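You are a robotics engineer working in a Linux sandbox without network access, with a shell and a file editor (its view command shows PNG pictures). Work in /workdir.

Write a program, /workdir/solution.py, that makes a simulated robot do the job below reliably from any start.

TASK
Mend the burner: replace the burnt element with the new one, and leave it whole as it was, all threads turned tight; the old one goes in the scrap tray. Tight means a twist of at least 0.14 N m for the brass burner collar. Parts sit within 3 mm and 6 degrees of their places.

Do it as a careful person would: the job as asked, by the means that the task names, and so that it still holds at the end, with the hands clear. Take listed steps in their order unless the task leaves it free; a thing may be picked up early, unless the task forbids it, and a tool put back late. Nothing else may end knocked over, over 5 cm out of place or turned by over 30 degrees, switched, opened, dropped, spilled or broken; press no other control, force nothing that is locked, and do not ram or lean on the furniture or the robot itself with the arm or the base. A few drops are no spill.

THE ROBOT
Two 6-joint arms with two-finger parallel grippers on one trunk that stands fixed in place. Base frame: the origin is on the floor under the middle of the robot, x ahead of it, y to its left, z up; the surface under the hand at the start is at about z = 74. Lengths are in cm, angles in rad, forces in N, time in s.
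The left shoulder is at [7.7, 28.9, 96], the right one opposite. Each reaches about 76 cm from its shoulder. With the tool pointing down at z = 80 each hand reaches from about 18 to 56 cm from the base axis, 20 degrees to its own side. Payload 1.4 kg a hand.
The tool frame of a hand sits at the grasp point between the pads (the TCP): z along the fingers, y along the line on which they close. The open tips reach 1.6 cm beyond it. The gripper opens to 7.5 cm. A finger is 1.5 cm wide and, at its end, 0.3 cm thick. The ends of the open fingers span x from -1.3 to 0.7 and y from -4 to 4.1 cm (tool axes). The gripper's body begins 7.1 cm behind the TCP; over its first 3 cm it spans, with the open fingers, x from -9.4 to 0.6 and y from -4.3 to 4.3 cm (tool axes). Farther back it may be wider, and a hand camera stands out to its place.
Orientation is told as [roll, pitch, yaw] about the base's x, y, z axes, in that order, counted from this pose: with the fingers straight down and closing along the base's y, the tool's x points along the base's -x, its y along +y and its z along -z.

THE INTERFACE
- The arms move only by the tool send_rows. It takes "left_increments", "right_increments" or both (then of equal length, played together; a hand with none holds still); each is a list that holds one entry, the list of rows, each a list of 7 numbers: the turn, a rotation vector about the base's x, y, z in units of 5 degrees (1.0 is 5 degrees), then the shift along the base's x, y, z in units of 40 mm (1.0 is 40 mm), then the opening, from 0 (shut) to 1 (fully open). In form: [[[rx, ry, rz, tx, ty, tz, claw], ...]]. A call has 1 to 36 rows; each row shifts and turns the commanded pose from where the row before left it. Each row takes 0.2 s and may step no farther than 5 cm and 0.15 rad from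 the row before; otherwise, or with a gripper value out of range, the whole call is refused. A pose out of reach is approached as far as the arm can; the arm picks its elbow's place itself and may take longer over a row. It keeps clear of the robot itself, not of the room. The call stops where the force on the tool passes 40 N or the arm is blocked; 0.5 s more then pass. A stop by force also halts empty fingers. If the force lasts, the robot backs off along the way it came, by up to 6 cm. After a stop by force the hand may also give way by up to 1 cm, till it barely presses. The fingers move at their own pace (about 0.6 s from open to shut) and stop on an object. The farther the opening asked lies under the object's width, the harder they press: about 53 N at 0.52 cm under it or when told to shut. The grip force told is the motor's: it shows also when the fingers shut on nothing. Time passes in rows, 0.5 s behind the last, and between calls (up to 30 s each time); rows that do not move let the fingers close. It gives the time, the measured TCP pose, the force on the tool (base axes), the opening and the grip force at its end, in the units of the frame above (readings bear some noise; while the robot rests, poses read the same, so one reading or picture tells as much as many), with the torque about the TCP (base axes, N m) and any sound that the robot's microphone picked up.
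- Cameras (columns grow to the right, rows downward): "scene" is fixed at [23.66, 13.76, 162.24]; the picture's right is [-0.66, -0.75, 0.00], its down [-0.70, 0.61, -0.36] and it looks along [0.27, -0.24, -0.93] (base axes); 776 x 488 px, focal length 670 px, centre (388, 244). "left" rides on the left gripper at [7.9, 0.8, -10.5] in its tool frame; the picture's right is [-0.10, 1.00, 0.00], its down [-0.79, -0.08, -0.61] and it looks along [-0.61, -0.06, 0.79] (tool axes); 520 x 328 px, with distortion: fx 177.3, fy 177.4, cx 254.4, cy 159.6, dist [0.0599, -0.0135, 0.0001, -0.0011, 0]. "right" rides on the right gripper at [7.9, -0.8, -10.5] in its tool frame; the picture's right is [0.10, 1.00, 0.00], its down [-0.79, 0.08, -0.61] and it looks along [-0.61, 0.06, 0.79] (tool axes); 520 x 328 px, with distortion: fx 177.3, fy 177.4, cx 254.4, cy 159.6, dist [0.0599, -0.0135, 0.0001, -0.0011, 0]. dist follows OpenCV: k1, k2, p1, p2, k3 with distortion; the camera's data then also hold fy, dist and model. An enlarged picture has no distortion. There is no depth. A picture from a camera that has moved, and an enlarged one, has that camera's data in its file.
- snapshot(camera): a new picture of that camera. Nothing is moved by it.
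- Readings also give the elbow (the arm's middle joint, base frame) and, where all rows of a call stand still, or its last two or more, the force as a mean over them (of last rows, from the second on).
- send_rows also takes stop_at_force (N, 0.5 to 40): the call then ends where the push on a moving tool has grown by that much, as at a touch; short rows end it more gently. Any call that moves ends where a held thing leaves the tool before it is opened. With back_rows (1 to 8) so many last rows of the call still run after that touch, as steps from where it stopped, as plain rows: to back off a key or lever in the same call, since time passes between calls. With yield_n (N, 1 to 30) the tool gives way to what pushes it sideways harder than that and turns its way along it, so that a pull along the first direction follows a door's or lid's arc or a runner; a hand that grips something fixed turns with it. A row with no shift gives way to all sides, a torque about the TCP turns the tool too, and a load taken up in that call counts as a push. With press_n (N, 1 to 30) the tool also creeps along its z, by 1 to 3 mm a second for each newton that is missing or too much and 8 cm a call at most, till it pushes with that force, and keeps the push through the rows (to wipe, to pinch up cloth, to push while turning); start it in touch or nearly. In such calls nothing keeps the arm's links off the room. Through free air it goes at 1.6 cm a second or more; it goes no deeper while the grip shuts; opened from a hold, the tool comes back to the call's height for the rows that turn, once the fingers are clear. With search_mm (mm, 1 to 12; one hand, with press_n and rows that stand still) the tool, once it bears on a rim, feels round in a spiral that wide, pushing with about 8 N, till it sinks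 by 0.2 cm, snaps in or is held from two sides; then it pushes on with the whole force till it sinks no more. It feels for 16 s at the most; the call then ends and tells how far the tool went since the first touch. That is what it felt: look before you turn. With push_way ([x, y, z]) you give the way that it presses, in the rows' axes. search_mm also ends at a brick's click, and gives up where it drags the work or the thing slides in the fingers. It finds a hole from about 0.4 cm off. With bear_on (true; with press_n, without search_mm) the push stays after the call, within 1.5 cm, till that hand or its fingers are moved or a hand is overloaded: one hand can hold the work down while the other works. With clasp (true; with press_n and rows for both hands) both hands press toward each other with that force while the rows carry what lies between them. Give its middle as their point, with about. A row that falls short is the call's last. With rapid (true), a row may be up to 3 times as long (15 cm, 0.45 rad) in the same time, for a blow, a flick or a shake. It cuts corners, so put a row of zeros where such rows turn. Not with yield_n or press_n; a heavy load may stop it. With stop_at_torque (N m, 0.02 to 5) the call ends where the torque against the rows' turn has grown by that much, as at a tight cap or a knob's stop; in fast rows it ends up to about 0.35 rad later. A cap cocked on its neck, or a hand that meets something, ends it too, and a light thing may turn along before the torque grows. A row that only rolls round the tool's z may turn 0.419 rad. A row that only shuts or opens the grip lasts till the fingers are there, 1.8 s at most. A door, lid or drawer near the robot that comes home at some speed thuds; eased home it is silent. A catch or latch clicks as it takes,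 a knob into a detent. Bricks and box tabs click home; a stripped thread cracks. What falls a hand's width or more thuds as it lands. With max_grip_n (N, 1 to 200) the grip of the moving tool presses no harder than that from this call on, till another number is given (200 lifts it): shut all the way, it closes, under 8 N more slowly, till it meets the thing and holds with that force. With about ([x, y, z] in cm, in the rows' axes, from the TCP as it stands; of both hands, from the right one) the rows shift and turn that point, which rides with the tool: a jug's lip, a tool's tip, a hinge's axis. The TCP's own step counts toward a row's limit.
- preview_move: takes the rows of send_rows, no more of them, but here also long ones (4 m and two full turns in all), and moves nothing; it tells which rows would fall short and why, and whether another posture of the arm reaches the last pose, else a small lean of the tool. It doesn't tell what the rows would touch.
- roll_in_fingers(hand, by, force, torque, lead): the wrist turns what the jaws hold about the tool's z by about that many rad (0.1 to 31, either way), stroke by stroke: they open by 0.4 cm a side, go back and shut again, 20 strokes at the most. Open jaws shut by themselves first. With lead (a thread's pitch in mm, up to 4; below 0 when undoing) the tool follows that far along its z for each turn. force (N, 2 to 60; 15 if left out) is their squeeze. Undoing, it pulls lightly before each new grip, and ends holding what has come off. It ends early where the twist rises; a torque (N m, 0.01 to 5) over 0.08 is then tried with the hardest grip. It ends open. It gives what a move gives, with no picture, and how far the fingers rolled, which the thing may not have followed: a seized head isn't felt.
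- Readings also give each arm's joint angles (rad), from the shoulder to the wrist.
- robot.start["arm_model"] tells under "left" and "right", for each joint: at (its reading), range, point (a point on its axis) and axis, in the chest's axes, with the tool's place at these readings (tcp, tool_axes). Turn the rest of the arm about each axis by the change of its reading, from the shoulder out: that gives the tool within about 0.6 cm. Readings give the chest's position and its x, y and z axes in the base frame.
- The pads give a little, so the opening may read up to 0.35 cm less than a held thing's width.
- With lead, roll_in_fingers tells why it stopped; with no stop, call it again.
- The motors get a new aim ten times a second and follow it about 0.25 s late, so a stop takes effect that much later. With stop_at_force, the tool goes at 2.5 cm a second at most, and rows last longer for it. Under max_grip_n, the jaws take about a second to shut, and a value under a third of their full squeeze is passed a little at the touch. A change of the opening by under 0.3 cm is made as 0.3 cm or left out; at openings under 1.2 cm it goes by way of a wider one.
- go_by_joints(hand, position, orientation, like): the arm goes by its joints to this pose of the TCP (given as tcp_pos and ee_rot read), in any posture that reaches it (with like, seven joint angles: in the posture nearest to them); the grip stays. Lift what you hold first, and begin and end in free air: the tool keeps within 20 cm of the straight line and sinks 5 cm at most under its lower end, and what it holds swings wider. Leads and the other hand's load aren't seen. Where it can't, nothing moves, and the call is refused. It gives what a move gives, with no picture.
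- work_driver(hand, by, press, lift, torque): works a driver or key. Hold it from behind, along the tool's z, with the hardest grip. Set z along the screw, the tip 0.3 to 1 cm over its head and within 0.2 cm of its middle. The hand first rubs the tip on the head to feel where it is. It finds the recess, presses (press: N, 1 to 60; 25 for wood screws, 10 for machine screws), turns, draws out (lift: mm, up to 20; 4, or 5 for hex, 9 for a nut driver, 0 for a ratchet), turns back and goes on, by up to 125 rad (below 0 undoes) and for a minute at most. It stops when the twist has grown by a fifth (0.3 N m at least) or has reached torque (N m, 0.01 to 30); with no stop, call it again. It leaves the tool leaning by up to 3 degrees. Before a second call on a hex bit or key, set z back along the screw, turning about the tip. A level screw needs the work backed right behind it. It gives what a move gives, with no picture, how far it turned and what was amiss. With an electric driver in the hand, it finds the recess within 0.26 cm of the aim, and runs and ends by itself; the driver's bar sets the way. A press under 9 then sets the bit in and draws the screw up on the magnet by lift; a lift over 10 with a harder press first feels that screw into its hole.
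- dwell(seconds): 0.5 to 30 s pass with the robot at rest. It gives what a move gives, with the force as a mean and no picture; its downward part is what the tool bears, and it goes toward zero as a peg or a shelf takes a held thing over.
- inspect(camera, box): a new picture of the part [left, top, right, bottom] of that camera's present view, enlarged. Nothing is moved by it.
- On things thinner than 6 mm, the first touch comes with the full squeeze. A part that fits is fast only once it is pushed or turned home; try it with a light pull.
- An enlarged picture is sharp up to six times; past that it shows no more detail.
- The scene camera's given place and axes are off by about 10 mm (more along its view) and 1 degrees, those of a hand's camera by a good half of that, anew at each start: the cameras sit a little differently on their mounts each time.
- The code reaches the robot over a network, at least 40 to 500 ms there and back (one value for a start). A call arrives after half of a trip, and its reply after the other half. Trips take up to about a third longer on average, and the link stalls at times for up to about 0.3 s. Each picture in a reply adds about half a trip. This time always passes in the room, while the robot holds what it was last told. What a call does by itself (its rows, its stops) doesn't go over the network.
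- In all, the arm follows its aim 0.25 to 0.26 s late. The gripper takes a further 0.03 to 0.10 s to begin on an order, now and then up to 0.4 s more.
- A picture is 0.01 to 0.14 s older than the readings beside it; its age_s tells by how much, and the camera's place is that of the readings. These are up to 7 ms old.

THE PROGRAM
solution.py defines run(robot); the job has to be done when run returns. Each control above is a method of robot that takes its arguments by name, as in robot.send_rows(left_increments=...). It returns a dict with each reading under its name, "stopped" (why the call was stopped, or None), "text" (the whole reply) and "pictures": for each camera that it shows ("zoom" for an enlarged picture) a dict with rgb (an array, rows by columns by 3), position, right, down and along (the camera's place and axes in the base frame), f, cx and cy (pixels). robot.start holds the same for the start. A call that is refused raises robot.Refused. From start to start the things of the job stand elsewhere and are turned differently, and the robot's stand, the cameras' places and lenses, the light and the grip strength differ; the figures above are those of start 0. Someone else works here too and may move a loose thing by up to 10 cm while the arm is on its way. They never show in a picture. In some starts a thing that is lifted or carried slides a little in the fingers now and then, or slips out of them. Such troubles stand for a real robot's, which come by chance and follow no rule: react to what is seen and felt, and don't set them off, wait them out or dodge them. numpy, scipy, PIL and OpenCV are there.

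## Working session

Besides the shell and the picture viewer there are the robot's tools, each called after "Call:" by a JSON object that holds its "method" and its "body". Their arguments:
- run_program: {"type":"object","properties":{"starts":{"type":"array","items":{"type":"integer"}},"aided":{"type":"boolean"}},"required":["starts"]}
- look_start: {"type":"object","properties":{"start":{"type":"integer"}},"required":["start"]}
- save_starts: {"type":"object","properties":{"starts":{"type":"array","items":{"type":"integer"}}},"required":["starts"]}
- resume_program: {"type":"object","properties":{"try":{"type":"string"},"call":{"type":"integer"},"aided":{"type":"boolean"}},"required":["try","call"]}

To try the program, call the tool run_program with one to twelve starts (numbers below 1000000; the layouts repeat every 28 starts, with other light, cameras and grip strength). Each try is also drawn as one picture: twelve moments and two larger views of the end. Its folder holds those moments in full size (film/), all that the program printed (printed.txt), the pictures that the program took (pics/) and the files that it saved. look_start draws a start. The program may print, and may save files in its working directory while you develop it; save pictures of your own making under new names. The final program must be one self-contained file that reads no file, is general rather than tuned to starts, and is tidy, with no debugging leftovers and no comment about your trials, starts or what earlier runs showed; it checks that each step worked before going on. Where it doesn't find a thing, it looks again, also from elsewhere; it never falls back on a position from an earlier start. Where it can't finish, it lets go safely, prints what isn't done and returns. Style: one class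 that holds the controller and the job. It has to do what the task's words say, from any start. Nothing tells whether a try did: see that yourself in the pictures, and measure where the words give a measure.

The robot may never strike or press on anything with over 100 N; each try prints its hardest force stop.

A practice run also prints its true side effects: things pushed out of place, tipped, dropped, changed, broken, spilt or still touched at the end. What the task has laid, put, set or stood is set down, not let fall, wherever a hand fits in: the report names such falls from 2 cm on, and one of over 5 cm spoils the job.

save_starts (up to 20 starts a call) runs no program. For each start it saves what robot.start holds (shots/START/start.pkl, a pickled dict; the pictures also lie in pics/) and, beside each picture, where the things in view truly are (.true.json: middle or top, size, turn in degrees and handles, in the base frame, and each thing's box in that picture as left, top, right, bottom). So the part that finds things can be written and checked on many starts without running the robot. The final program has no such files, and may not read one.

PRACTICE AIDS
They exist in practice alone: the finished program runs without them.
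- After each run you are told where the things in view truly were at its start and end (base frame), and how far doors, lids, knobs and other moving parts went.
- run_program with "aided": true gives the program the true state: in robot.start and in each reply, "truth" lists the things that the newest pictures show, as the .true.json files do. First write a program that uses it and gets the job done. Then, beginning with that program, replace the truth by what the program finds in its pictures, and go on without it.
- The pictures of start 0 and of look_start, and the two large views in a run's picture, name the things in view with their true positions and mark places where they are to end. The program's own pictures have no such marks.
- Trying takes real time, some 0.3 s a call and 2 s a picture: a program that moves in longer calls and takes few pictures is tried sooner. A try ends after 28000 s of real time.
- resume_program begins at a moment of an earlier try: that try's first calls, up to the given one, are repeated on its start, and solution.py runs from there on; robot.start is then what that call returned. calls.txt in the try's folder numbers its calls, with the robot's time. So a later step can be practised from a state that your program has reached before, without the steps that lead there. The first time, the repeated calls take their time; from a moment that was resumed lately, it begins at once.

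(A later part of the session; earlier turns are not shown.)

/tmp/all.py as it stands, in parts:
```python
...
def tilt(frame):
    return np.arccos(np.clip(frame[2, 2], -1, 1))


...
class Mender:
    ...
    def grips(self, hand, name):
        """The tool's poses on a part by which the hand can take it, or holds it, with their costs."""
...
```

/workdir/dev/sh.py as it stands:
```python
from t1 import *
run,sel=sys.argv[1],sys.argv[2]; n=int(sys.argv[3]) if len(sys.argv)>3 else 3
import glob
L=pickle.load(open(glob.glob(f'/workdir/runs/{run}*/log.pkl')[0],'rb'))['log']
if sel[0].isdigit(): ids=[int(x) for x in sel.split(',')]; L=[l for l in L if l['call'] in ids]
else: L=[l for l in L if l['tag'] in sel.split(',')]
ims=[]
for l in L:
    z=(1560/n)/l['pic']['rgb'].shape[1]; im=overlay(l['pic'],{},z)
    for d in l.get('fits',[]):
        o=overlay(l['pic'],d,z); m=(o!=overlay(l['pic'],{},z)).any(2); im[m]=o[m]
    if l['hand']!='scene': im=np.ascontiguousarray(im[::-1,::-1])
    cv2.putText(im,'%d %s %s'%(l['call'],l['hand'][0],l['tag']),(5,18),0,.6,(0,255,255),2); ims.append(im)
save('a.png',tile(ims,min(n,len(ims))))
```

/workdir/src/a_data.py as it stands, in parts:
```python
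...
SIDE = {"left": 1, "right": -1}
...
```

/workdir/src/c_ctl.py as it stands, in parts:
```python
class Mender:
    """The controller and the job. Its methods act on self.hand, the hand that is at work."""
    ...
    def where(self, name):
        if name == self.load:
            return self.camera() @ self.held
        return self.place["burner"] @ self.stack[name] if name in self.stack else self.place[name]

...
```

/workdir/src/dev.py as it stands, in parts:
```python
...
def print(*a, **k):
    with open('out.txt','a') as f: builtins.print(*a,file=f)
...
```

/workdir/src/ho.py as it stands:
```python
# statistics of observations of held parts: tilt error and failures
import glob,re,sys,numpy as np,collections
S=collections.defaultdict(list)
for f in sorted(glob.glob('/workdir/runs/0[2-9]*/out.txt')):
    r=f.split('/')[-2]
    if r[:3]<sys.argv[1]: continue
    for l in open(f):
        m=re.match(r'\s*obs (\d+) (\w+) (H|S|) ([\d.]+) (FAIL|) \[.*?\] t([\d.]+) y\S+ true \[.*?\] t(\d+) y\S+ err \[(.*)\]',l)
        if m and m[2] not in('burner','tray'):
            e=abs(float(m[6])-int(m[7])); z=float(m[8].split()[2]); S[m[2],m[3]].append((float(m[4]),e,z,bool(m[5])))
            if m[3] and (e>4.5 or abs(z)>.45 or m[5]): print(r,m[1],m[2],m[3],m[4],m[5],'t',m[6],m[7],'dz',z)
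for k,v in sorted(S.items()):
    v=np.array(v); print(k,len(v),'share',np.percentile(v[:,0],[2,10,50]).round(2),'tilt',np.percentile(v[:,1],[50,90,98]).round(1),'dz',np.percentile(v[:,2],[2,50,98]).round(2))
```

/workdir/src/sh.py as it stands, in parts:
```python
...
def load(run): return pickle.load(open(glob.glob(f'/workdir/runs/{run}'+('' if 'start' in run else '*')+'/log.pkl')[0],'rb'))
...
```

```bash
cd /workdir/src && cat br.sh lg.sh res.py off.py sh2.py all28.sh; sh br.sh 038_start67 | cut -c1-170 | head -70
```

```text
# brief of runs
cd /workdir/runs
for d in $1*; do echo "== $d"; grep -v "^   \(obs\|mv\)" $d/out.txt | awk '/^>/{ if ($1!=">set_down" && $1!=">release" && $1!=">draw_off" && $1!=">back_off" && $1!=">put") {s=$1; for(i=2;i<=4;i++){ s=s" "$i; if ($i ~ /^[0-9]+$/) break}; printf "%s ", s}; next} /the torque grew/{next} {print "\n  " substr($0,1,200)}' | grep -v '^$'; done
# log of a run between calls
awk -v a=$2 -v b=$3 '{c=""; for(i=2;i<=4;i++) if ($i ~ /^[0-9]+$/){c=$i;break}; if(c!="") cur=c+0; if(cur>=a && cur<=b) print}' /workdir/runs/$1*/out.txt | sed 's/^ *//; s/\[ */[/g; s/  */ /g; s/^obs //' | cut -c1-170
from off import *
# verdict of aided runs from the last truth
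for d in sorted(glob.glob(f'/workdir/runs/{sys.argv[1]}*')):
    D=load(d.split('/')[-1]); t=D['tr']; first={}
    for l in D['log']:
        for k,o in l['truth'].items(): first.setdefault(k,o)
    g=lambda n:t.get(TRUE[n],dict(centre=[0,0,0],tilt=0,yaw=0)); B=g('burner'); txt=open(d+'/out.txt').read().split('\n')
    mv=lambda n:'%s %.1f/%d'%(n,norm(np.subtract(g(n)['centre'],first[TRUE[n]]['centre'])),(g(n)['yaw']-first[TRUE[n]]['yaw']+180)%360-180) if TRUE[n] in first else ''
    print(d.split('/')[-1],mv('burner'),mv('tray'),mv('block'),*['%s %.1f'%(n,g(n)['centre'][2]) for n in('new','dish','collar','dome','old')],txt[-2][4:])
    cur=0
    for l in txt:
        w=[x for x in l.split()[:4] if x.isdigit()]; cur=w[0] if w else cur
        if l.startswith(('Trying','Giving','Traceback','DROP')) and not ('slipped' in l and 'DROP' in ''.join(txt)) or 'Error' in l: print('    ',cur,l.replace('Trying again: ','')[:110])
from sh import *
import time
open('/tmp/all.py','w').write(''.join(open(f).read() for f in sorted(glob.glob('/workdir/src/[a-k]_*.py'))))
exec(compile(''.join(open(f).read() for f in sorted(glob.glob('/workdir/src/[a-k]_*.py'))),'/tmp/all.py','exec'))
np.set_printoptions(suppress=True,linewidth=200)
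TRUE={'burner':'incense burner','new':'new element','old':'burnt element','guard':'clay guard ring','ring':'clay guard ring','dish':'steel incense dish','collar':'brass burner collar','dome':'pierced copper dome','tray':'scrap tray','block':'spares block'}
HALF={'burner':3.1,'new':1.2,'old':1.2,'guard':.85,'ring':.85,'dish':.75,'collar':2.55,'dome':2.9,'tray':1.1,'block':.85}
def marks(pic,model,out):
    pts,px,nr,st=model(out.frame)
    if len(px)<3: return []
    seen,clear=edge_offsets(pic,px,nr,st,3)
    return [dict(pixels=px,ok=(clear>.2)&(abs(seen)<1.2),share=out.share)]
def setup(l,name):
    pic=picture(l); C=pic['pose']; T=l['things']
    group=[name]+(list(l['stack']) if name=='burner' else [])
    bodies=BODIES[name]+[b for n in group[1:] for b in placed(BODIES[n],l['stack'][n])]
    return pic,solid_edges(pic,bodies,[b for n in T if n not in group for b in placed(BODIES[n],inv(C)@T[n])],.25 if name=='burner' else .2)
def spread_of(pic,doubt):
    axes=np.kron(np.eye(2),pic['pose'][:3,:3]); return axes.T@np.diag(doubt)**2@axes
from sh import *
n=int(sys.argv[1]); ims=[]
for a in sys.argv[2:]:
    run,sel=a.split(':'); ims+=[draw(l,n,[] if 'x' in sel else None) for l in load(run)['log'] if str(l['call']) in sel.split(',')]
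save('a.png',tile(ims,n))
cd /workdir/src; python mock.py 0 > /tmp/m0.txt 2>&1 || { tail -8 /tmp/m0.txt; exit; }
seq 0 27 | OMP_NUM_THREADS=1 xargs -P 2 -n 1 python mock.py > /tmp/m.txt 2>&1
grep -v '^[0-9]' /tmp/m.txt | sort | uniq -c | sort -rn | head -8 | cut -c1-200; grep '^[0-9]' /tmp/m.txt | sort -n | sed -E 's/ pics.*cpu [0-9]+//; s/\}.*/}/; s/ \{\}//; s/calls /c/' | tr '\n' ';' | cut -c1-1500
== 038_start67
>find burner 0 >find tray 5 >calibrate 5 >find new 24 >survey 27 >take dome table 31 >unscrew 56 >take collar table 132 >take guard table 157 
    !! 173 stopped in row 9 (right hand): the held thing left the tool; the commanded pose is now the measured one ['stopped in row 9 (right hand): the held thing left th
  Trying again: the guard ring with the dish slipped out of the fingers.
>find guard 176 
  Trying again: the guard ring and the dish have come apart.
>find dish 211 >find ring 220 >take ring table 224 
    !! 234 stopped in row 4 (right hand): the force on the tool passed its limit at 44 N (the readings are from after the stop); the commanded pose is now the measured on
  Trying again: the hand was stopped (stopped in row 4 (right hand): the force on the tool passed its limit at 44 N (the readings are from after the stop); the commanded 
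>take old tray 235 >take new burner 257 
     pins 271 True y43 true [29.8, -17.1, 75.2] t0 y-134 err [-0.29  0.09 -0.01]
>seat 277 >take ring burner 297 
  Trying again: the guard ring is not where it was.
>find ring 305 >take ring burner 310 
    !! 318 stopped in row 7 (right hand): the force on the tool passed its limit at 45 N (the readings are from after the stop); the commanded pose is now the measured on
  Trying again: the hand was stopped (stopped in row 7 (right hand): the force on the tool passed its limit at 45 N (the readings are from after the stop); the commanded 
>take ring burner 319 
    !! 329 stopped in row 4 (right hand): the force on the tool passed its limit at 45 N (the readings are from after the stop); the commanded pose is now the measured on
  Trying again: the hand was stopped (stopped in row 4 (right hand): the force on the tool passed its limit at 45 N (the readings are from after the stop); the commanded 
>take ring burner 330 
    !! 340 stopped in row 4 (right hand): the force on the tool passed its limit at 42 N (the readings are from after the stop); the commanded pose is now the measured on
  Trying again: the hand was stopped (stopped in row 4 (right hand): the force on the tool passed its limit at 42 N (the readings are from after the stop); the commanded 
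>take ring burner 341 
    !! 351 stopped in row 7 (right hand): the force on the tool passed its limit at 41 N (the readings are from after the stop); the commanded pose is now the measured on
  Trying again: the hand was stopped (stopped in row 7 (right hand): the force on the tool passed its limit at 41 N (the readings are from after the stop); the commanded 
>take ring burner 352 
    !! 362 stopped in row 6 (right hand): the force on the tool passed its limit at 41 N (the readings are from after the stop); the commanded pose is now the measured on
  Trying again: the hand was stopped (stopped in row 6 (right hand): the force on the tool passed its limit at 41 N (the readings are from after the stop); the commanded 
>take ring burner 363 
    !! 373 stopped in row 3 (right hand): the force on the tool passed its limit at 45 N (the readings are from after the stop); the commanded pose is now the measured on
  Trying again: the hand was stopped (stopped in row 3 (right hand): the force on the tool passed its limit at 45 N (the readings are from after the stop); the commanded 
>take ring burner 374 
    !! 382 stopped in row 6 (right hand): the force on the tool passed its limit at 42 N (the readings are from after the stop); the commanded pose is now the measured on
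  Trying again: the hand was stopped (stopped in row 6 (right hand): the force on the tool passed its limit at 42 N (the readings are from after the stop); the commanded 
>take ring burner 383 
    !! 395 stopped in row 3 (right hand): the force on the tool passed its limit at 48 N (the readings are from after the stop); the commanded pose is now the measured on
  Trying again: the hand was stopped (stopped in row 3 (right hand): the force on the tool passed its limit at 48 N (the readings are from after the stop); the commanded 
>take ring burner 396 
    !! 406 stopped in row 3 (right hand): the force on the tool passed its limit at 43 N (the readings are from after the stop); the commanded pose is now the measured on
  Trying again: the hand was stopped (stopped in row 3 (right hand): the force on the tool passed its limit at 43 N (the readings are from after the stop); the commanded 
>take ring burner 407 
    !! 415 stopped in row 5 (right hand): the force on the tool passed its limit at 41 N (the readings are from after the stop); the commanded pose is now the measured on
  Trying again: the hand was stopped (stopped in row 5 (right hand): the force on the tool passed its limit at 41 N (the readings are from after the stop); the commanded 
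>take ring burner 416 
    !! 426 stopped in row 6 (right hand): the force on the tool passed its limit at 43 N (the readings are from after the stop); the commanded pose is now the measured on
  Trying again: the hand was stopped (stopped in row 6 (right hand): the force on the tool passed its limit at 43 N (the readings are from after the stop); the commanded 
  Giving up: a step failed again and again. Not done: guard ring to the burner; dish to the burner; collar to the burner; dome to the burner; tightening the collar.
>let_go 427 
  END calls 429 clock 920.9 real 959 cpu 104
```

```bash
cd /workdir/src && sh lg.sh 038_start67 157 235 | head -90; tail -c 1500 /workdir/runs/038_start67/printed.txt; ls /workdir/runs/038_start67
```

```text
157 collar 0.78 [46.54 -31.62 73.96] t0.4 y30 true [46.5, -31.3, 76.5] t0 y115 err [0.04 -0.3 0.01]
>take guard table 157 340.3 r [46.48 -31.57 83.25] F [0.0, -0.2, -0.1] M [0.01, -0.02, -0.01] op 7.5 0.0
mv 158 [46.3 -17. 88.6] miss [-0.01 -0.38 0.02] 0.006 sag [0.05 -0.17 -0.13] [1.4, 0.5, 1.2]
mv 159 ~ [46.3 -17.5 88.4] miss [-0.07 0.16 -0.23] 0.006 sag [0.05 -0.36 -0.12] [0.1, -0.5, 1.3]
160 burner 0.81 [46.62 -17.25 74. ] t0.0 y54 true [46.7, -17.2, 77.1] t0 y-125 err [-0.07 -0.05 0. ]
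161 guard S 0.85 [46.47 -17.26 80.27] t0.9 y54 true [46.6, -17.2, 81.1] t0 y-125 err [-0.14 -0.05 0.02]
mv 162 ~ [46. -17.4 82.3] miss [0.04 0.05 0.33] 0.007 sag [-0.01 -0.22 -0.33] [1.1, 0.1, 0.5]
163 burner 0.89 [46.62 -17.23 74. ] t0.0 y54 true [46.7, -17.2, 77.1] t0 y-125 err [-0.07 -0.03 0. ]
mv 164 ~ [46.1 -17.3 82.8] miss [-0.02 0.03 -0.21] 0.001 sag [0.03 -0.17 -0.03] [-1.4, -0.3, -0.1]
165 burner 0.89 [46.62 -17.2 74. ] t0.0 y54 true [46.7, -17.2, 77.1] t0 y-125 err [-0.08 -0. 0. ]
mv 166 ~ [46.1 -17.2 82.8] miss [-0.05 -0.14 -0.2 ] 0.005 sag [0.01 -0.15 -0.22] [-0.5, -1.3, 0.2]
167 burner 0.86 [46.62 -17.22 74. ] t0.0 y54 true [46.7, -17.2, 77.1] t0 y-125 err [-0.08 -0.02 0. ]
mv 168 ~ [46.2 -17.3 82.5] miss [-0.15 0.02 0.07] 0.003 sag [-0.03 -0.27 -0.41] [0.6, 0.1, 0.4]
169 burner 0.89 [46.63 -17.25 74. ] t0.0 y54 true [46.7, -17.2, 77.1] t0 y-125 err [-0.07 -0.05 0. ]
mv 171 [46. -17.3 85.6] miss [0.24 -0. 0.33] 0.009 sag [-0.17 -0.26 -0.34] [-0.2, -0.1, -1.0]
172 guard H 0.95 [46.33 -17.2 83.46] t0.3 y54 true [46.5, -17.2, 84.2] t0 y-125 err [-0.17 0. 0.11]
>put table 172 369.3 r [45.97 -17.31 85.58] F [-0.2, -0.1, -1.0] M [0.04, 0.01, -0.01] op 4.64 22.1
!! 173 stopped in row 9 (right hand): the held thing left the tool; the commanded pose is now the measured one ['stopped in row 9 (right hand): the held thing left the to
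Trying again: the guard ring with the dish slipped out of the fingers.
>back_off 173 373.2 r [37.72 -11.51 87.16] F [2.7, 1.8, 1.0] M [-0.03, 0.06, 0.06] op 1.78 0.1
mv 174 [37.7 -11.5 87.2] miss [0.03 -0.05 0.01] 0.002 sag [-0.17 -0.26 -0.34] [-0.7, -0.1, 0.0]
mv 176 [37.7 -11.4 93.2] miss [-0. -0.05 -0.03] 0.001 sag [-0.17 -0.26 -0.34] [1.0, -0.2, -0.3]
>find guard 176 378.7 r [37.69 -11.43 93.17] F [1.0, -0.2, -0.3] M [0.02, 0.0, 0.02] op 1.7 0.1
mv 177 [31.2 -15.2 100.1] miss [-0.06 -0.13 -0.13] 0.007 sag [-0.17 -0.27 -0.35] [0.0, -0.2, -1.1]
mv 184 [31.7 -19.2 99.8] miss [-0.1 0.07 0.16] 0.012 sag [-0.19 -0.33 -0.4 ] [1.4, 0.8, 1.3]
mv 191 [33.1 -36.9 100.2] miss [0.03 -0.11 -0.17] 0.005 sag [-0.22 -0.31 -0.36] [-1.0, 1.2, -1.8]
mv 198 [43.9 -29.9 100. ] miss [0.09 -0.07 -0.05] 0.010 sag [-0.21 -0.36 -0.45] [-4.5, -0.5, -1.8]
mv 205 [33.3 -1.9 100. ] miss [0.15 0.16 0. ] 0.004 sag [-0.17 -0.4 -0.47] [-0.6, -1.0, -0.2]
Trying again: the guard ring and the dish have come apart.
>back_off 211 453.8 r [33.27 -1.91 99.98] F [-0.6, -1.0, -0.2] M [-0.01, 0.0, 0.01] op 1.7 0.1
>find dish 211 453.8 r [33.27 -1.91 99.98] F [-0.6, -1.0, -0.2] M [-0.01, 0.0, 0.01] op 1.7 0.1
mv 212 [31.1 -15.2 99.8] miss [0.01 -0.09 0.22] 0.008 sag [-0.09 -0.32 -0.47] [-3.8, -2.6, -3.3]
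mv 219 [33.4 -14.2 90.6] miss [0.07 -0.08 0.13] 0.007 sag [-0.09 -0.36 -0.36] [0.9, -0.7, 1.0]
220 dish 0.83 [35.86 -12.77 74.81] t23.9 y-91 true [35.8, -12.7, 75.4] t24 y174 err [-0.24 -0. 0.09]
>find ring 220 485.2 r [33.36 -14.25 90.62] F [0.9, -0.7, 1.0] M [0.0, 0.02, 0.0] op 1.7 0.0
mv 221 [31.1 -15.3 99.8] miss [0.03 0.03 0.18] 0.009 sag [-0.06 -0.39 -0.31] [-0.5, -0.5, -1.4]
>take ring table 224 488.6 r [31.08 -15.35 99.82] F [-0.5, -0.5, -1.4] M [-0.01, 0.05, -0.01] op 1.7 0.1
mv 225 [39.2 -13.4 86.8] miss [-0.06 -0. -0.03] 0.006 sag [-0.05 -0.38 -0.24] [0.4, -0.1, 2.1]
mv 226 ~ [39.2 -13.5 80.9] miss [0.02 0.06 -0.07] 0.004 sag [-0.08 -0.38 -0.25] [-0.3, 0.8, -0.3]
227 ring 0.75 [39.74 -13.21 74.23] t0.3 y-0 true [40.0, -13.2, 74.9] t0 y-103 err [-0.26 -0.01 0.18]
mv 228 ~ [39.3 -13.3 77.4] miss [-0.17 -0.06 -1.05] 0.022 sag [-0.06 -0.33 -0.31] [-6.8, -0.5, 11.1]
229 ring 0.59 [39.61 -13.18 74.16] t0.4 y-0 true [40.0, -13.2, 74.9] t0 y-103 err [-0.39 0.02 0.11]
mv 230 ~ [39.3 -13.3 77.2] miss [-0.3 -0.03 -0.97] 0.029 sag [-0.22 -0.38 -1.26] [-11.8, -0.4, 19.5]
231 ring 0.55 [39.59 -13.17 74.06] t0.5 y-0 true [40.0, -13.2, 74.9] t0 y-103 err [-0.41 0.02 0.01]
mv 232 ~ [39.3 -13.2 77.2] miss [-0.33 -0.07 -1. ] 0.029 sag [-0.49 -0.41 -2.14] [-16.8, -1.4, 30.0]
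233 ring 0.51 [39.57 -13.14 74. ] t0.6 y-0 true [40.0, -13.2, 74.9] t0 y-103 err [-0.42 0.05 -0.05]
!! 234 stopped in row 4 (right hand): the force on the tool passed its limit at 44 N (the readings are from after the stop); the commanded pose is now the measured one ['
Trying again: the hand was stopped (stopped in row 4 (right hand): the force on the tool passed its limit at 44 N (the readings are from after the stop); the commanded po
>back_off 234 512.9 r [39.18 -13.48 77.37] F [-1.8, 0.6, 4.3] M [-0.23, 0.05, -0.14] op 6.7 0.1
mv 235 [39.2 -13.3 82.7] miss [0.02 -0.19 0.64] 0.024 sag [-0.79 -0.47 -3.04] [0.2, -0.2, -3.7]
>take old tray 235 515.6 r [39.16 -13.28 82.73] F [0.2, -0.2, -3.7] M [0.07, -0.07, 0.03] op 6.7 0.0
calls.txt
film
film.png
log.pkl
out.txt
pics
printed.txt
solution.py
```

```bash
cd /workdir/src && cat mock.py | head -120; cat x11.py
```

```text
from off import *
import common,json
class Rob:
    class Refused(Exception): pass
    def __init__(s,n):
        s.start=common.start(n); s.tr=common.truth(n); s.now=dict(s.start); s.T={}; s.load=None; s.t=0; s.hits={}; s.calls=0
        g=lambda k:pose(rot([0,0,np.radians(s.tr[TRUE[k]]['yaw'])]),[*s.tr[TRUE[k]]['centre'][:2],74])
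        s.P={k:g(k) for k in('burner','tray','new')}; s.P.update({k:s.P['burner']@up(PARTS[k].seat) for k in('old','guard','collar','dome')})
        for h in SIDE: s.T[h]=pose(Rotation.from_euler('xyz',s.start[h+'_ee_rot']).as_matrix()@attitude(0,0),s.start[h+'_tcp_pos'])
        s.cmd=dict(s.T)
    def dwell(s,seconds): return s.now
    def send_rows(s,**k):
        h=[x for x in SIDE if x+'_increments' in k][0]; rows=np.array(k[h+'_increments'][0]); now=s.now=dict(s.now,stopped=None); s.calls+=1; s.t+=1+.2*len(rows); Ts=[]
        assert len(rows)<=36 and norm(rows[:,:3],axis=1).max()*5<np.degrees(.15) and norm(rows[:,3:6],axis=1).max()*4<5,rows
        for r in rows:
            if r[6]>0 and s.load=='collar' and apart(s.P['collar'],s.P['burner'])<1: s.P['collar']=s.P['burner']@up(min(s.P['collar'][2,3],79.96)-74)
            if r[6]>0: s.load=None; now[h+'_opening']=7.5*r[6]
            elif not s.load:
                c=[n for n in('collar','guard','new','old','dome') if norm(apply(s.P[n],(0,0,PARTS[n].band[0]+.7))-apply(s.T[h],(0,0,1)))<.8]
                now[h+'_opening']=PARTS[c[0]].width if c else 0
                if c: s.load=c[0]; s.rel=inv(s.T[h])@s.P[c[0]]
            s.cmd[h]=s.T[h]=nudged(s.cmd[h],np.r_[np.radians(r[:3]*5),r[3:6]*4])
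            if s.load:
                n=s.load; F=s.T[h]@s.rel; z0=s.P[n][2,3]
                if apart(F,s.P['burner'])<1:
                    dz=max(74+PARTS[n].seat+THREAD*(n=='collar')-F[2,3],0)
                    if n=='collar' and (z0<79.955 or dz>0 and r[2]<-.1):
                        z=min(z0+np.radians(r[2]*5)/6.283*.25,79.96); dz=max(z,79.2)-F[2,3]; now[h+'_moment']=[0,0,.5*(z<79.2001)]
                        if z<79.2 and 'stop_at_torque' in k: now['stopped']='torque'
                else: dz=max(74+.4*(apart(F,s.P['tray'])<4)-extent(n,F)[0],0)
                s.T[h]=up(dz)@s.T[h]; s.P[n]=up(dz)@F
            Ts.append(s.T[h])
        if now['stopped']: s.cmd[h]=s.T[h]
        Ts=np.array(Ts); J,Tr,_=s.b.solve(h,Ts); ok=alike(Tr,Ts,.03,.5)
        if not ok[-1] or (~ok).sum()>2 and s.calls>3: s.hits['unreach']=s.hits.get('unreach',0)+1
        H=np.vstack([HULL,[(0,y*(now[h+'_opening']/2+.2),1.4,.3) for y in(1,-1)]]); pts=carried(Ts,H[:,:3])
        for n,o in s.tr.items():
            if (n in TRUE.values() and n!='spares block') or 'size' not in o: continue
            q=(pts-o['centre'])@rot([0,0,np.radians(o.get('yaw',0))]); d=(norm(np.maximum(abs(q)-np.array(o['size'])/2,0),axis=2)-H[:,3]).min()
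            if n=='leaflet':
                sx,sy,sz=np.array(o['size'])/2; sg=np.sign(((np.array([0,0,0])-o['centre'])@rot([0,0,np.radians(o['yaw'])]))[1]); nn=np.array([sg*sz,sy])/np.hypot(sy,sz)
                d=(np.maximum(norm(np.maximum(abs(q)-np.array(o['size'])/2,0),axis=2),q[...,1:]@nn-.5)-H[:,3]).min()
            if d<.05: s.hits[n[:6]]=min(s.hits.get(n[:6],(9,)),(float(round(d,1)),len(s.b.to_do()),s.calls))
        now.update({h+'_tcp_pos':s.T[h][:3,3],h+'_ee_rot':Rotation.from_matrix(s.T[h][:3,:3]@attitude(0,0).T).as_euler('xyz'),h+'_joint angles':J[-1]}); return now
class M(Mender):
    def picture(s,box=None): s.robot.t+=.6; s.pics=getattr(s,'pics',0)+1; return dict(hidden=np.zeros(3))
    def sight(s,*a): return True
    def observe(s,name,least=0):
        s.picture(); F=s.robot.P[name]
        if name!='burner': s.record(name,F)
        return True
    def find_pins(s): s.pins_seen=True
    def measure(s,pic,name,g,d): return Fit(g[0],1,100)
    def slack(s): return s.sag[s.hand]
    def spot_on_burner(s,name): return False
    def spot(s,name,*a): s.place[name]=s.robot.P[name]; return True
    def map_table(s):
        if 'burner' in s.lost or s.room.any(): return
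        for h in('left','right','scene'):
            p=s.lenses[h]; rgb=p['rgb']
            if 'dist' in p: rgb=cv2.undistort(rgb,np.array([[p['f'],0,p['cx']],[0,p['fy'],p['cy']],[0,0,1]]),np.array(p['dist']))
            pic=dict(p,soft=cv2.GaussianBlur(rgb.astype(np.float32),(0,0),.7),hidden=np.zeros(rgb.shape[:2],bool),pose=pose(common.camR(p),p['position']))
            s.room=np.maximum(s.room,bare_table(pic,s.place['burner']))
    def release(s,support):
        T=s.tool(); s.notes.append('%s>%s %s l%.2f h%.1f'%(s.load,s.hand[0],'(%.0f,%.0f)'%tuple(T[:2,3]) if support=='table' else support[0],np.arcsin(-T[2,0]),np.angle(np.exp(1j*(np.arctan2(-T[0,1],T[1,1])-s.bearing(T[:3,3]))))))
        super().release(support)
    def reach_for_collar(s,way):
        l,h=super().reach_for_collar(way); s.notes.append('scr %s l%.2f %.1f..%.1f'%(s.hand[0],l,h[0],h[-1])); return l,h
if __name__=='__main__':
  for n in map(int,sys.argv[1:]):
    t=time.time(); r=Rob(n); r.b=b=M(r); b.notes=[]; b.mend()
    print(n,'t%.0f calls %d pics %d cpu %.0f'%(r.t,r.calls,b.pics,time.time()-t),r.hits,' | '.join(b.notes[:6]))
LIMIT=1300
import random
seen=Counter(); _push=Dev.push
def push(s,*t,**k):
    if s.load and getattr(s,'fresh_grip',0):
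        s.fresh_grip=0; key=(s.load,apart(s.tool(),s.place['burner'])<3); seen[key]+=1
        if seen[key]==1:
            g=random.Random(int(s.now['clock']*10)); h=g.uniform(.8,2+PARTS[s.load].entry*key[1]); T=s.tool(); print('DROP',s.calls,key,round(h,1))
            _push(s,up(h)@T); n=s.load; s.load=None
            s.claw[s.hand]=min(1,(s.read('opening')+.8)/7.5); _push(s,up(h+.3)@T); _push(s,up(h+3)@T); s.load=n; s.claw[s.hand]=0; s.check_hold(True)
    return _push(s,*t,**k)
Dev.push=push
_f=Mender.fingers
def fingers(s,w,*a): _f(s,w,*a); s.fresh_grip=w==0
Dev.fingers=fingers
def job(b): b.mend()
```

```bash
cd /workdir/src && cat sh.py | head -40; cat > h1.py <<'E'
from off import *
import zlib
def state(run,call):
    D=load(run); b=Mender.__new__(Mender); b.__dict__.update(pickle.loads(zlib.decompress(D['states'][call]))); b.lenses=D['lenses']; b.arms=D['arms']; b.now=b.lastnow; return b
if __name__=='__main__':
  for call in (224,310,330):
    b=state('038_start67',call)
    print(call,{n:(f[:3,3].round(1).tolist(),round(tilt(f),2)) for n,f in b.place.items()},len(b.foiled))
    F=b.where('ring')
    for hand in SIDE:
        g,c=b.grips(hand,'ring'); T=F@g
        hd=np.degrees(np.arctan2(-T[:,0,1],T[:,1,1])).round()
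        print(hand,{int(h):round(c[hd==h].min(),1) for h in sorted(set(hd))})
E
python h1.py 2>&1 | sed 's/np.float64//g' | cut -c1-600
```

```text
import pickle,glob,sys,cv2,numpy as np
sys.path.append('/workdir/dev'); from common import save,tile
def load(run): return pickle.load(open(glob.glob(f'/workdir/runs/{run}'+('' if 'start' in run else '*')+'/log.pkl')[0],'rb'))
import zlib
def unpack(b): return pickle.loads(b if b[0]==0x80 else zlib.decompress(b))
def picture(l):
    p=dict(l['pic']); p['rgb']=cv2.imdecode(l['jpg'],1); p['hidden']=cv2.imdecode(l['hidden'],0)>0; p['maps']={}; p['soft']=cv2.GaussianBlur(p['rgb'].astype(np.float32),(0,0),.7); return p
def draw(l,n,fits=None,text=''):
    rgb=cv2.imdecode(l['jpg'],1); z=1560/n/rgb.shape[1]; im=cv2.resize(rgb,None,fx=z,fy=z,interpolation=cv2.INTER_AREA if z<1 else cv2.INTER_CUBIC)
    fits=l.get('fits',[]) if fits is None else fits; sh=''
    for d in sorted(fits,key=lambda d:-d['share'])[:1]:
        sh='%.2f'%d['share']
        for p,ok in zip(d['pixels'],d['ok']): cv2.circle(im,tuple(int(v) for v in (p+.5)*z),int(z>.55),(0,255,0) if ok else (255,0,255),-1)
    if l['hand']!='scene': im=np.ascontiguousarray(im[::-1,::-1])
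    cv2.putText(im,'%d %s %s %s'%(l['call'],l.get('name',l['tag'][:10]),sh,text),(5,16),0,.5,(0,255,255),2); return im
if __name__=='__main__':
    run,sel=sys.argv[1:3]; n=int(sys.argv[3]) if len(sys.argv)>3 else 4
    L=load(run)['log']
    if '-' in sel: a,b=map(int,sel.split('-')); L=[l for l in L if a<=l['call']<=b]
    elif sel[0].isdigit(): L=[l for l in L if str(l['call']) in sel.split(',')]
    else: L=[l for l in L if any(k==l.get('name') or k in l['tag'] for k in sel.split(','))]
    save('a.png',tile([draw(l,n,[] if len(sys.argv)>4 else None) for l in L],min(n,len(L))))
224 {'burner': ([46.6, -17.2, 74.0], (0.0)), 'tray': ([37.6, 8.6, 74.0], (0.0)), 'new': ([29.6, -17.3, 73.8], (0.0)), 'dome': ([39.8, -6.9, 74.2], (0.02)), 'collar': ([46.5, -31.6, 74.0], (0.01)), 'dish': ([35.9, -12.8, 74.8], (0.42)), 'ring': ([39.8, -13.3, 74.2], (0.01))} 0
left {8: (6.1)}
right {11: (3.9), 56: (4.4)}
310 {'burner': ([46.5, -17.4, 74.0], (0.0)), 'tray': ([37.0, 8.7, 74.0], (0.0)), 'dome': ([39.8, -6.9, 74.2], (0.02)), 'collar': ([46.5, -31.6, 74.0], (0.01)), 'dish': ([35.9, -12.8, 74.8], (0.42)), 'old': ([37.6, 9.5, 74.8], (0.02)), 'ring': ([39.9, -13.4, 74.2], (0.01))} 1
left {8: (7.9), 23: (10.6)}
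right {-4: (7.8), 11: (5.8), 26: (7.7), 56: (4.4)}
330 {'burner': ([46.5, -17.4, 74.0], (0.0)), 'tray': ([37.0, 8.7, 74.0], (0.0)), 'dome': ([39.8, -6.9, 74.2], (0.02)), 'collar': ([46.5, -31.6, 74.0], (0.01)), 'dish': ([35.9, -12.8, 74.8], (0.42)), 'old': ([37.6, 9.5, 74.8], (0.02)), 'ring': ([39.5, -13.4, 73.9], (0.01))} 3
left {-7: (11.9), 8: (9.2), 23: (12.4)}
right {-4: (8.5), 11: (7.6), 26: (9.4)}
```

```bash
cd /workdir/src && cat > h2.py <<'E'
import re,glob,sys,numpy as np
rows=[]
for f in sorted(glob.glob('/workdir/runs/03[3-9]*/out.txt')+glob.glob('/workdir/runs/04*/out.txt')):
    st=''
    for l in open(f):
        if l.startswith('>'): st=' '.join(w for w in l.split()[:3] if not w[0].isdigit())
        m=re.match(r'\s+mv (\d+) ~ \[(.*?)\] miss \[(.*?)\] (\S+) sag \[(.*?)\] \[(.*?)\]',l)
        if m: rows.append((f.split('/')[-2],int(m[1]),st,np.array(m[3].split(),float),float(m[4]),np.array(m[5].split(),float),np.array(m[6].split(','),float)))
R=[r for r in rows if r[2].startswith(('>take','>unscrew','>tighten')) and 'start67' not in r[0]]
M=np.array([r[3] for r in R]); S=np.array([r[5] for r in R]); F=np.array([r[6] for r in R])
np.set_printoptions(precision=2,suppress=True)
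print(len(R)); 
for n,X in(('miss',M),('sag',S),('F',F)): print(n,'\n',np.percentile(X,[0,1,50,99,100],axis=0).T)
for r in sorted(R,key=lambda r:r[3][2])[:8]: print(r)
E
python h2.py
```

```text
364
miss 
 [[-0.31 -0.21 -0.01  0.18  0.2 ]
 [-0.21 -0.17 -0.01  0.12  0.22]
 [-0.32 -0.29 -0.02  0.28  0.33]]
sag 
 [[-0.69 -0.44  0.05  0.69  0.74]
 [-0.57 -0.5  -0.05  0.27  0.3 ]
 [-0.84 -0.7  -0.06  0.61  0.69]]
F 
 [[-6.7  -4.94 -0.2   2.4   4.  ]
 [-5.2  -3.56 -0.1   1.44  2.8 ]
 [-2.   -1.54 -0.1   1.1   1.7 ]]
('035_start65', 159, '>take guard table', array([-0.1 ,  0.18, -0.32]), 0.009, array([0.07, 0.09, 0.23]), array([-0.8,  0.3,  0.4]))
('038_start64', 301, '>tighten', array([-0.1 , -0.02, -0.31]), 0.007, array([ 0.07, -0.28, -0.03]), array([-2.2, -0.1,  0.4]))
('035_start56', 69, '>unscrew', array([-0.06, -0.16, -0.3 ]), 0.013, array([0.03, 0.1 , 0.25]), array([-4.3, -1.8, -0.6]))
('038_start64', 192, '>take new burner', array([-0.31,  0.04, -0.3 ]), 0.004, array([ 0.33, -0.15,  0.29]), array([-0.4, -0.9,  0. ]))
('038_start63', 53, '>unscrew', array([-0.11, -0.21, -0.28]), 0.007, array([ 0.1 ,  0.14, -0.  ]), array([-0.2, -1.7, -0.6]))
('038_start63', 265, '>take collar burner', array([-0.13, -0.04, -0.28]), 0.009, array([ 0.09,  0.14, -0.1 ]), array([-0.5,  0. , -0.4]))
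('038_start68', 177, '>take old tray', array([-0.04, -0.02, -0.28]), 0.004, array([ 0.04, -0.12, -0.01]), array([-0.3,  0.2, -0.1]))
('038_start63', 36, '>take dome table', array([-0.07,  0.  , -0.27]), 0.006, array([0.01, 0.05, 0.16]), array([-2.5,  0.2, -0.3]))
```

```bash
cd /workdir/src && sh lg.sh 038_start69 355 425 | head -90
```

```text
mv 356 [40. -14.8 82. ] miss [0.12 0.02 0.21] 0.005 sag [-0.42 -0.09 -0.18] [0.1, 0.2, -0.3]
357 burner 0.82 [40.52 -14.58 74. ] t0.1 y52 true [40.4, -14.7, 77.1] t0 y-128 err [0.12 0.11 -0. ]
358 collar S 0.83 [40.58 -14.56 79.16] t0.2 y52 true [40.4, -14.7, 81.7] t0 y134 err [0.19 0.14 0.01]
mv 359 [40.1 -14.8 87. ] miss [-0.06 0.02 0. ] 0.003 sag [-0.39 -0.09 -0.14] [-1.0, -0.3, -1.0]
>take dome burner 359 613.2 r [40.08 -14.78 86.97] F [-1.0, -0.3, -1.0] M [0.05, 0.0, 0.02] op 7.5 0.0
mv 360 [30.3 -7.6 89.8] miss [0.12 0.03 -0.02] 0.004 sag [-0.41 -0.08 -0.14] [1.8, 1.4, 0.4]
mv 361 ~ [30.5 -7.6 85. ] miss [-0.08 0.02 -0.04] 0.004 sag [-0.36 -0.07 -0.15] [0.6, 1.0, -0.1]
362 dome 0.00 FAIL [30.75 -7.27 74.07] t0.4 y75 true [22.1, -6.6, 76.9] t0 y-105 err [8.65 -0.69 0.07]
Trying again: the dome is not where it was.
>back_off 362 618.8 r [30.49 -7.63 84.96] F [0.6, 1.0, -0.1] M [0.0, 0.02, -0.01] op 3.32 0.0
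mv 363 [30.6 -7.6 90.9] miss [-0.11 -0.05 0.01] 0.003 sag [-0.43 -0.05 -0.18] [-1.0, -0.9, -2.5]
>find dome 363 621.3 r [30.6 -7.58 90.95] F [-1.0, -0.9, -2.5] M [0.03, -0.09, -0.02] op 3.32 0.2
mv 364 [27.8 -9.9 99.9] miss [-0.02 -0.05 0.08] 0.009 sag [-0.46 -0.07 -0.18] [0.7, -0.6, -0.3]
>take dome burner 366 623.4 r [27.83 -9.93 99.91] F [0.7, -0.6, -0.3] M [0.01, 0.01, 0.03] op 3.32 0.1
mv 367 [22.7 -7. 84.5] miss [-0.02 -0.08 -0.06] 0.006 sag [-0.47 -0.09 -0.14] [0.7, 0.3, 0.0]
mv 368 ~ [22.6 -7.1 84.3] miss [0.01 0. 0.09] 0.006 sag [-0.48 -0.13 -0.17] [-0.9, 0.5, 0.4]
369 dome 0.84 [21.86 -6.76 74.08] t0.3 y-0 true [22.1, -6.6, 76.9] t0 y-105 err [-0.24 -0.15 0.08]
mv 370 ~ [22.3 -7.3 79.7] miss [0.05 -0.03 0. ] 0.006 sag [-0.47 -0.12 -0.1 ] [2.9, 0.3, -1.7]
371 dome 0.77 [21.86 -6.7 74.13] t0.5 y-0 true [22.1, -6.6, 76.9] t0 y-105 err [-0.23 -0.08 0.13]
mv 373 [22.5 -7.3 81.7] miss [-0.18 0.02 -0.03] 0.008 sag [-0.43 -0.15 -0.09] [-3.0, -0.6, -0.3]
374 dome H 0.70 [22.01 -6.79 76.15] t1.1 y-0 true [22.2, -6.6, 78.9] t0 y-104 err [-0.22 -0.15 0.15]
>put burner 374 638.2 r [22.52 -7.34 81.74] F [-3.0, -0.6, -0.3] M [0.04, 0.01, -0.04] op 1.3 26.1
mv 375 [39.7 -15.1 93. ] miss [0.13 0.05 0.36] 0.019 sag [-0.43 -0.15 -0.09] [-1.1, -0.9, -1.4]
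mv 376 [39.7 -15.2 92.1] miss [0.17 0.08 0.26] 0.015 sag [-0.36 -0.12 0.09] [0.5, -0.6, 0.3]
377 dome H 0.79 [40.27 -14.65 86.5 ] t1.8 y-98 true [40.2, -14.8, 89.4] t0 y158 err [0.16 0.15 0. ]
378 burner 0.45 [40.53 -14.59 74. ] t0.1 y52 true [40.4, -14.7, 77.1] t0 y-128 err [0.13 0.11 -0. ]
mv 379 [39.6 -14.7 92.4] miss [0.04 0.08 -0.01] 0.003 sag [-0.33 -0.11 0.14] [-0.8, -0.4, 0.0]
380 dome H 0.84 [40.48 -14.66 86.81] t0.4 y-127 true [40.3, -14.8, 89.6] t2 y128 err [0.18 0.12 0.11]
381 burner 0.00 FAIL [40.53 -14.59 74. ] t0.1 y52 true [40.4, -14.7, 77.1] t0 y-128 err [0.13 0.11 -0. ]
Trying again: the burner is not where it was.
>back_off 381 647.5 r [39.55 -14.72 92.4 ] F [-0.8, -0.4, 0.0] M [-0.03, -0.02, 0.03] op 1.28 32.0
mv 382 [39.5 -14.8 95.6] miss [0.02 0.07 0.01] 0.005 sag [-0.32 -0.09 0.14] [0.7, -0.7, -2.3]
>find burner 382 649.6 r [39.53 -14.78 95.59] F [0.7, -0.7, -2.3] M [-0.03, -0.01, 0.01] op 1.28 31.6
mv 383 [33.3 -17.8 93.8] miss [-0.09 -0.04 -0.18] 0.006 sag [-0.32 -0.07 0.14] [-1.7, -0.9, -1.0]
mv 384 [33.3 -17.7 90. ] miss [-0.07 -0.12 -0.02] 0.007 sag [-0.35 -0.09 0.08] [-3.6, -1.3, -2.3]
387 burner 0.83 [40.49 -14.66 74. ] t0.0 y52 true [40.4, -14.7, 77.1] t0 y-128 err [0.09 0.04 -0. ]
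>put burner 387 653.6 r [33.29 -17.72 90.04] F [-3.6, -1.3, -2.3] M [-0.03, -0.04, -0.06] op 1.28 31.5
mv 388 [39.5 -14.8 93.1] miss [0.09 0.17 0.53] 0.016 sag [-0.36 -0.12 0.07] [0.6, 0.8, -1.4]
mv 389 [39.4 -14.8 92.4] miss [0.11 0.08 0.03] 0.005 sag [-0.33 -0.06 0.26] [0.7, 0.1, 0.5]
390 dome H 0.82 [40.35 -14.74 86.76] t0.0 y-127 true [40.2, -14.9, 89.6] t2 y128 err [0.15 0.16 0.06]
391 burner 0.00 FAIL [40.49 -14.66 74. ] t0.0 y52 true [40.4, -14.7, 77.1] t0 y-128 err [0.09 0.04 -0. ]
Trying again: the burner is not where it was.
>back_off 391 658.7 r [39.45 -14.76 92.36] F [0.7, 0.1, 0.5] M [0.01, 0.04, -0.01] op 1.28 32.1
mv 392 [39.5 -14.7 95.7] miss [-0.02 -0.05 -0.16] 0.006 sag [-0.31 -0.04 0.27] [2.4, 0.3, -2.5]
>find burner 392 660.9 r [39.46 -14.7 95.72] F [2.4, 0.3, -2.5] M [0.08, -0.08, -0.02] op 1.28 31.5
mv 393 [33.3 -17.8 93.9] miss [-0.11 -0.1 -0.33] 0.010 sag [-0.32 -0.06 0.23] [-1.1, 0.2, -1.3]
mv 394 [33.3 -17.8 90.1] miss [-0.16 -0.1 -0.08] 0.008 sag [-0.35 -0.09 0.11] [0.3, 0.4, -0.4]
397 burner 0.83 [40.54 -14.73 74. ] t0.0 y52 true [40.4, -14.7, 77.1] t0 y-128 err [0.14 -0.02 -0. ]
>put burner 397 664.6 r [33.34 -17.81 90.1 ] F [0.3, 0.4, -0.4] M [0.04, 0.02, -0.02] op 1.28 31.6
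mv 398 [39.6 -14.8 93.3] miss [0.02 0.04 0.33] 0.009 sag [-0.4 -0.12 0.09] [0.3, 0.2, 0.1]
mv 399 [39.5 -14.9 92.3] miss [0.11 0.14 0.08] 0.009 sag [-0.39 -0.11 0.21] [-0.3, -0.1, 0.1]
400 dome H 0.82 [40.4 -14.89 86.72] t0.2 y-127 true [40.2, -15.0, 89.5] t2 y128 err [0.2 0.12 0.12]
401 burner 0.00 FAIL [40.54 -14.73 74. ] t0.0 y52 true [40.4, -14.7, 77.1] t0 y-128 err [0.14 -0.02 -0. ]
Trying again: the burner is not where it was.
>back_off 401 669.7 r [39.51 -14.88 92.31] F [-0.3, -0.1, 0.1] M [-0.01, 0.03, 0.02] op 1.28 31.9
mv 402 [39.5 -14.8 95.6] miss [-0.02 -0.05 -0.07] 0.004 sag [-0.37 -0.08 0.23] [-0.3, 0.8, -1.7]
>find burner 402 671.9 r [39.53 -14.82 95.59] F [-0.3, 0.8, -1.7] M [0.02, -0.02, -0.02] op 1.28 32.1
mv 403 [33.4 -17.9 93.9] miss [-0.16 -0.05 -0.33] 0.010 sag [-0.37 -0.09 0.21] [-1.7, -0.2, -1.2]
mv 404 [33.3 -17.9 90.1] miss [-0.11 -0.1 -0.06] 0.014 sag [-0.43 -0.11 0.09] [0.6, -0.1, 0.1]
407 burner 0.82 [40.54 -14.69 74. ] t0.0 y52 true [40.4, -14.7, 77.1] t0 y-128 err [0.14 0.01 -0. ]
>put burner 407 675.8 r [33.33 -17.86 90.07] F [0.6, -0.1, 0.1] M [-0.02, 0.0, 0.01] op 1.28 31.4
mv 408 [31.3 -7. 94.2] miss [0.05 0.09 0.05] 0.012 sag [-0.46 -0.14 0.08] [-0.5, -0.2, 0.0]
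mv 409 [31.3 -7. 82.1] miss [0.11 0.12 -0.06] 0.007 sag [-0.44 -0.1 0.1 ] [-0.3, 0.0, -0.3]
410 dome H 0.85 [31.42 -6.18 76.57] t0.7 y-45 true [31.3, -6.2, 79.4] t1 y-149 err [0.09 0.02 0.07]
>set_down 410 683.7 r [31.28 -7. 82.15] F [-0.3, 0.0, -0.3] M [0.0, 0.04, -0.08] op 1.28 31.5
mv 411 [31.5 -6.8 81. ] miss [-0.1 -0.04 -0.19] 0.008 sag [-0.39 -0.05 0.07] [-1.5, -1.0, 0.7]
mv 412 ~ [31.8 -6.6 79.7] miss [-0.38 -0.24 -0.61] 0.018 sag [-0.41 -0.05 0.03] [0.1, 0.2, 1.1]
>release table 412 689.0 r [31.81 -6.58 79.69] F [0.1, 0.2, 1.1] M [-0.08, 0.05, -0.03] op 1.28 31.5
mv 413 [31.8 -6.5 79.7] miss [-0.03 -0.03 -0.12] 0.005 sag [-0.41 -0.05 0.03] [0.4, 0.7, 1.1]
mv 415 [32.1 -6.4 84.3] miss [-0.26 -0.11 -0.31] 0.013 sag [-0.41 -0.05 0.03] [-0.2, 0.6, -1.2]
416 dome 0.84 [31.97 -5.74 74.12] t0.9 y-45 true [32.0, -5.8, 76.9] t0 y-149 err [-0.04 0.01 0.12]
>take dome burner 416 693.2 r [32.13 -6.45 84.3 ] F [-0.2, 0.6, -1.2] M [-0.01, -0.01, -0.03] op 3.38 0.1
mv 417 [31.8 -5.6 85.2] miss [-0.2 -0.04 -0.27] 0.019 sag [-0.49 -0.09 -0.06] [-0.9, -1.5, -0.5]
mv 418 ~ [31.8 -5.5 85.2] miss [-0.18 -0.07 -0.22] 0.010 sag [-0.53 -0.1 -0.12] [0.2, 0.3, 0.3]
419 dome 0.94 [31.99 -5.73 74.17] t0.4 y-45 true [32.0, -5.8, 76.9] t0 y-149 err [-0.01 0.05 0.17]
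mv 420 ~ [31.6 -5.5 80. ] miss [0.06 0. 0.01] 0.003 sag [-0.69 -0.16 -0.32] [-0.2, -0.9, -0.1]
421 dome 0.88 [32.03 -5.71 74.09] t0.3 y-45 true [32.0, -5.8, 76.9] t0 y-149 err [0.03 0.07 0.09]
mv 423 [31.6 -5.6 81.9] miss [-0.07 0.03 0.06] 0.004 sag [-0.63 -0.16 -0.31] [0.5, 0.9, -1.6]
424 dome H 0.88 [32.04 -5.8 76.07] t0.4 y-45 true [31.9, -5.8, 78.8] t0 y-149 err [0.12 0. 0.17]
>put burner 424 708.5 r [31.64 -5.57 81.89] F [0.5, 0.9, -1.6] M [0.02, -0.01, -0.01] op 1.28 26.1
mv 425 [40.3 -15. 93.5] miss [0.06 -0.06 0.14] 0.009 sag [-0.63 -0.16 -0.31] [-0.8, -0.4, -0.4]
```

```bash
cd /workdir/src && python sh2.py 3 038_start69:378,381,391,428,431,434 && python ho.py 038 2>&1 | head -30
```

```text
038_start64 164 guard H 0.91  t 0.3 1 dz 0.49
038_start64 237 guard H 0.92  t 0.7 0 dz 0.55
('collar', '') 33 share [0.75 0.76 0.8 ] tilt [0.2 0.4 0.4] dz [-0.04  0.05  0.23]
('collar', 'H') 86 share [0.8  0.83 0.87] tilt [0.3 0.5 0.6] dz [-0.06  0.02  0.24]
('collar', 'S') 204 share [0.75 0.78 0.84] tilt [0.3 0.4 0.8] dz [-0.04  0.02  0.08]
('dish', '') 1 share [0.83 0.83 0.83] tilt [0.1 0.1 0.1] dz [0.09 0.09 0.09]
('dome', '') 36 share [0.54 0.82 0.86] tilt [0.5 0.9 1. ] dz [0.07 0.14 0.25]
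('dome', 'H') 79 share [0.72 0.76 0.84] tilt [0.8 1.6 1.8] dz [-0.03  0.11  0.25]
('dome', 'S') 9 share [0.81 0.83 0.88] tilt [0.6 0.7 0.8] dz [0.   0.06 0.1 ]
('guard', '') 30 share [0.75 0.81 0.85] tilt [0.6 0.7 0.8] dz [-0.02  0.3   0.52]
('guard', 'H') 75 share [0.87 0.89 0.93] tilt [0.3 0.8 1. ] dz [0.   0.1  0.47]
('guard', 'S') 20 share [0.82 0.84 0.87] tilt [0.2 0.4 0.8] dz [0.   0.04 0.09]
('new', '') 35 share [0.53 0.69 0.81] tilt [ 0.4  0.9 29.5] dz [-0.12  0.05  0.36]
('new', 'H') 70 share [0.54 0.74 0.85] tilt [0.3 0.6 0.8] dz [-0.06  0.01  0.22]
('new', 'S') 10 share [0.86 0.88 0.9 ] tilt [0.2 0.2 0.3] dz [-0.04 -0.02 -0.01]
('old', '') 10 share [0.65 0.71 0.84] tilt [0.5 1.  1.2] dz [-0.1   0.27  0.48]
('old', 'H') 20 share [0.67 0.72 0.86] tilt [0.5 0.8 0.9] dz [-0.16  0.11  0.35]
('ring', '') 49 share [0.51 0.55 0.6 ] tilt [0.7 0.9 1. ] dz [-0.18  0.01  0.11]
```

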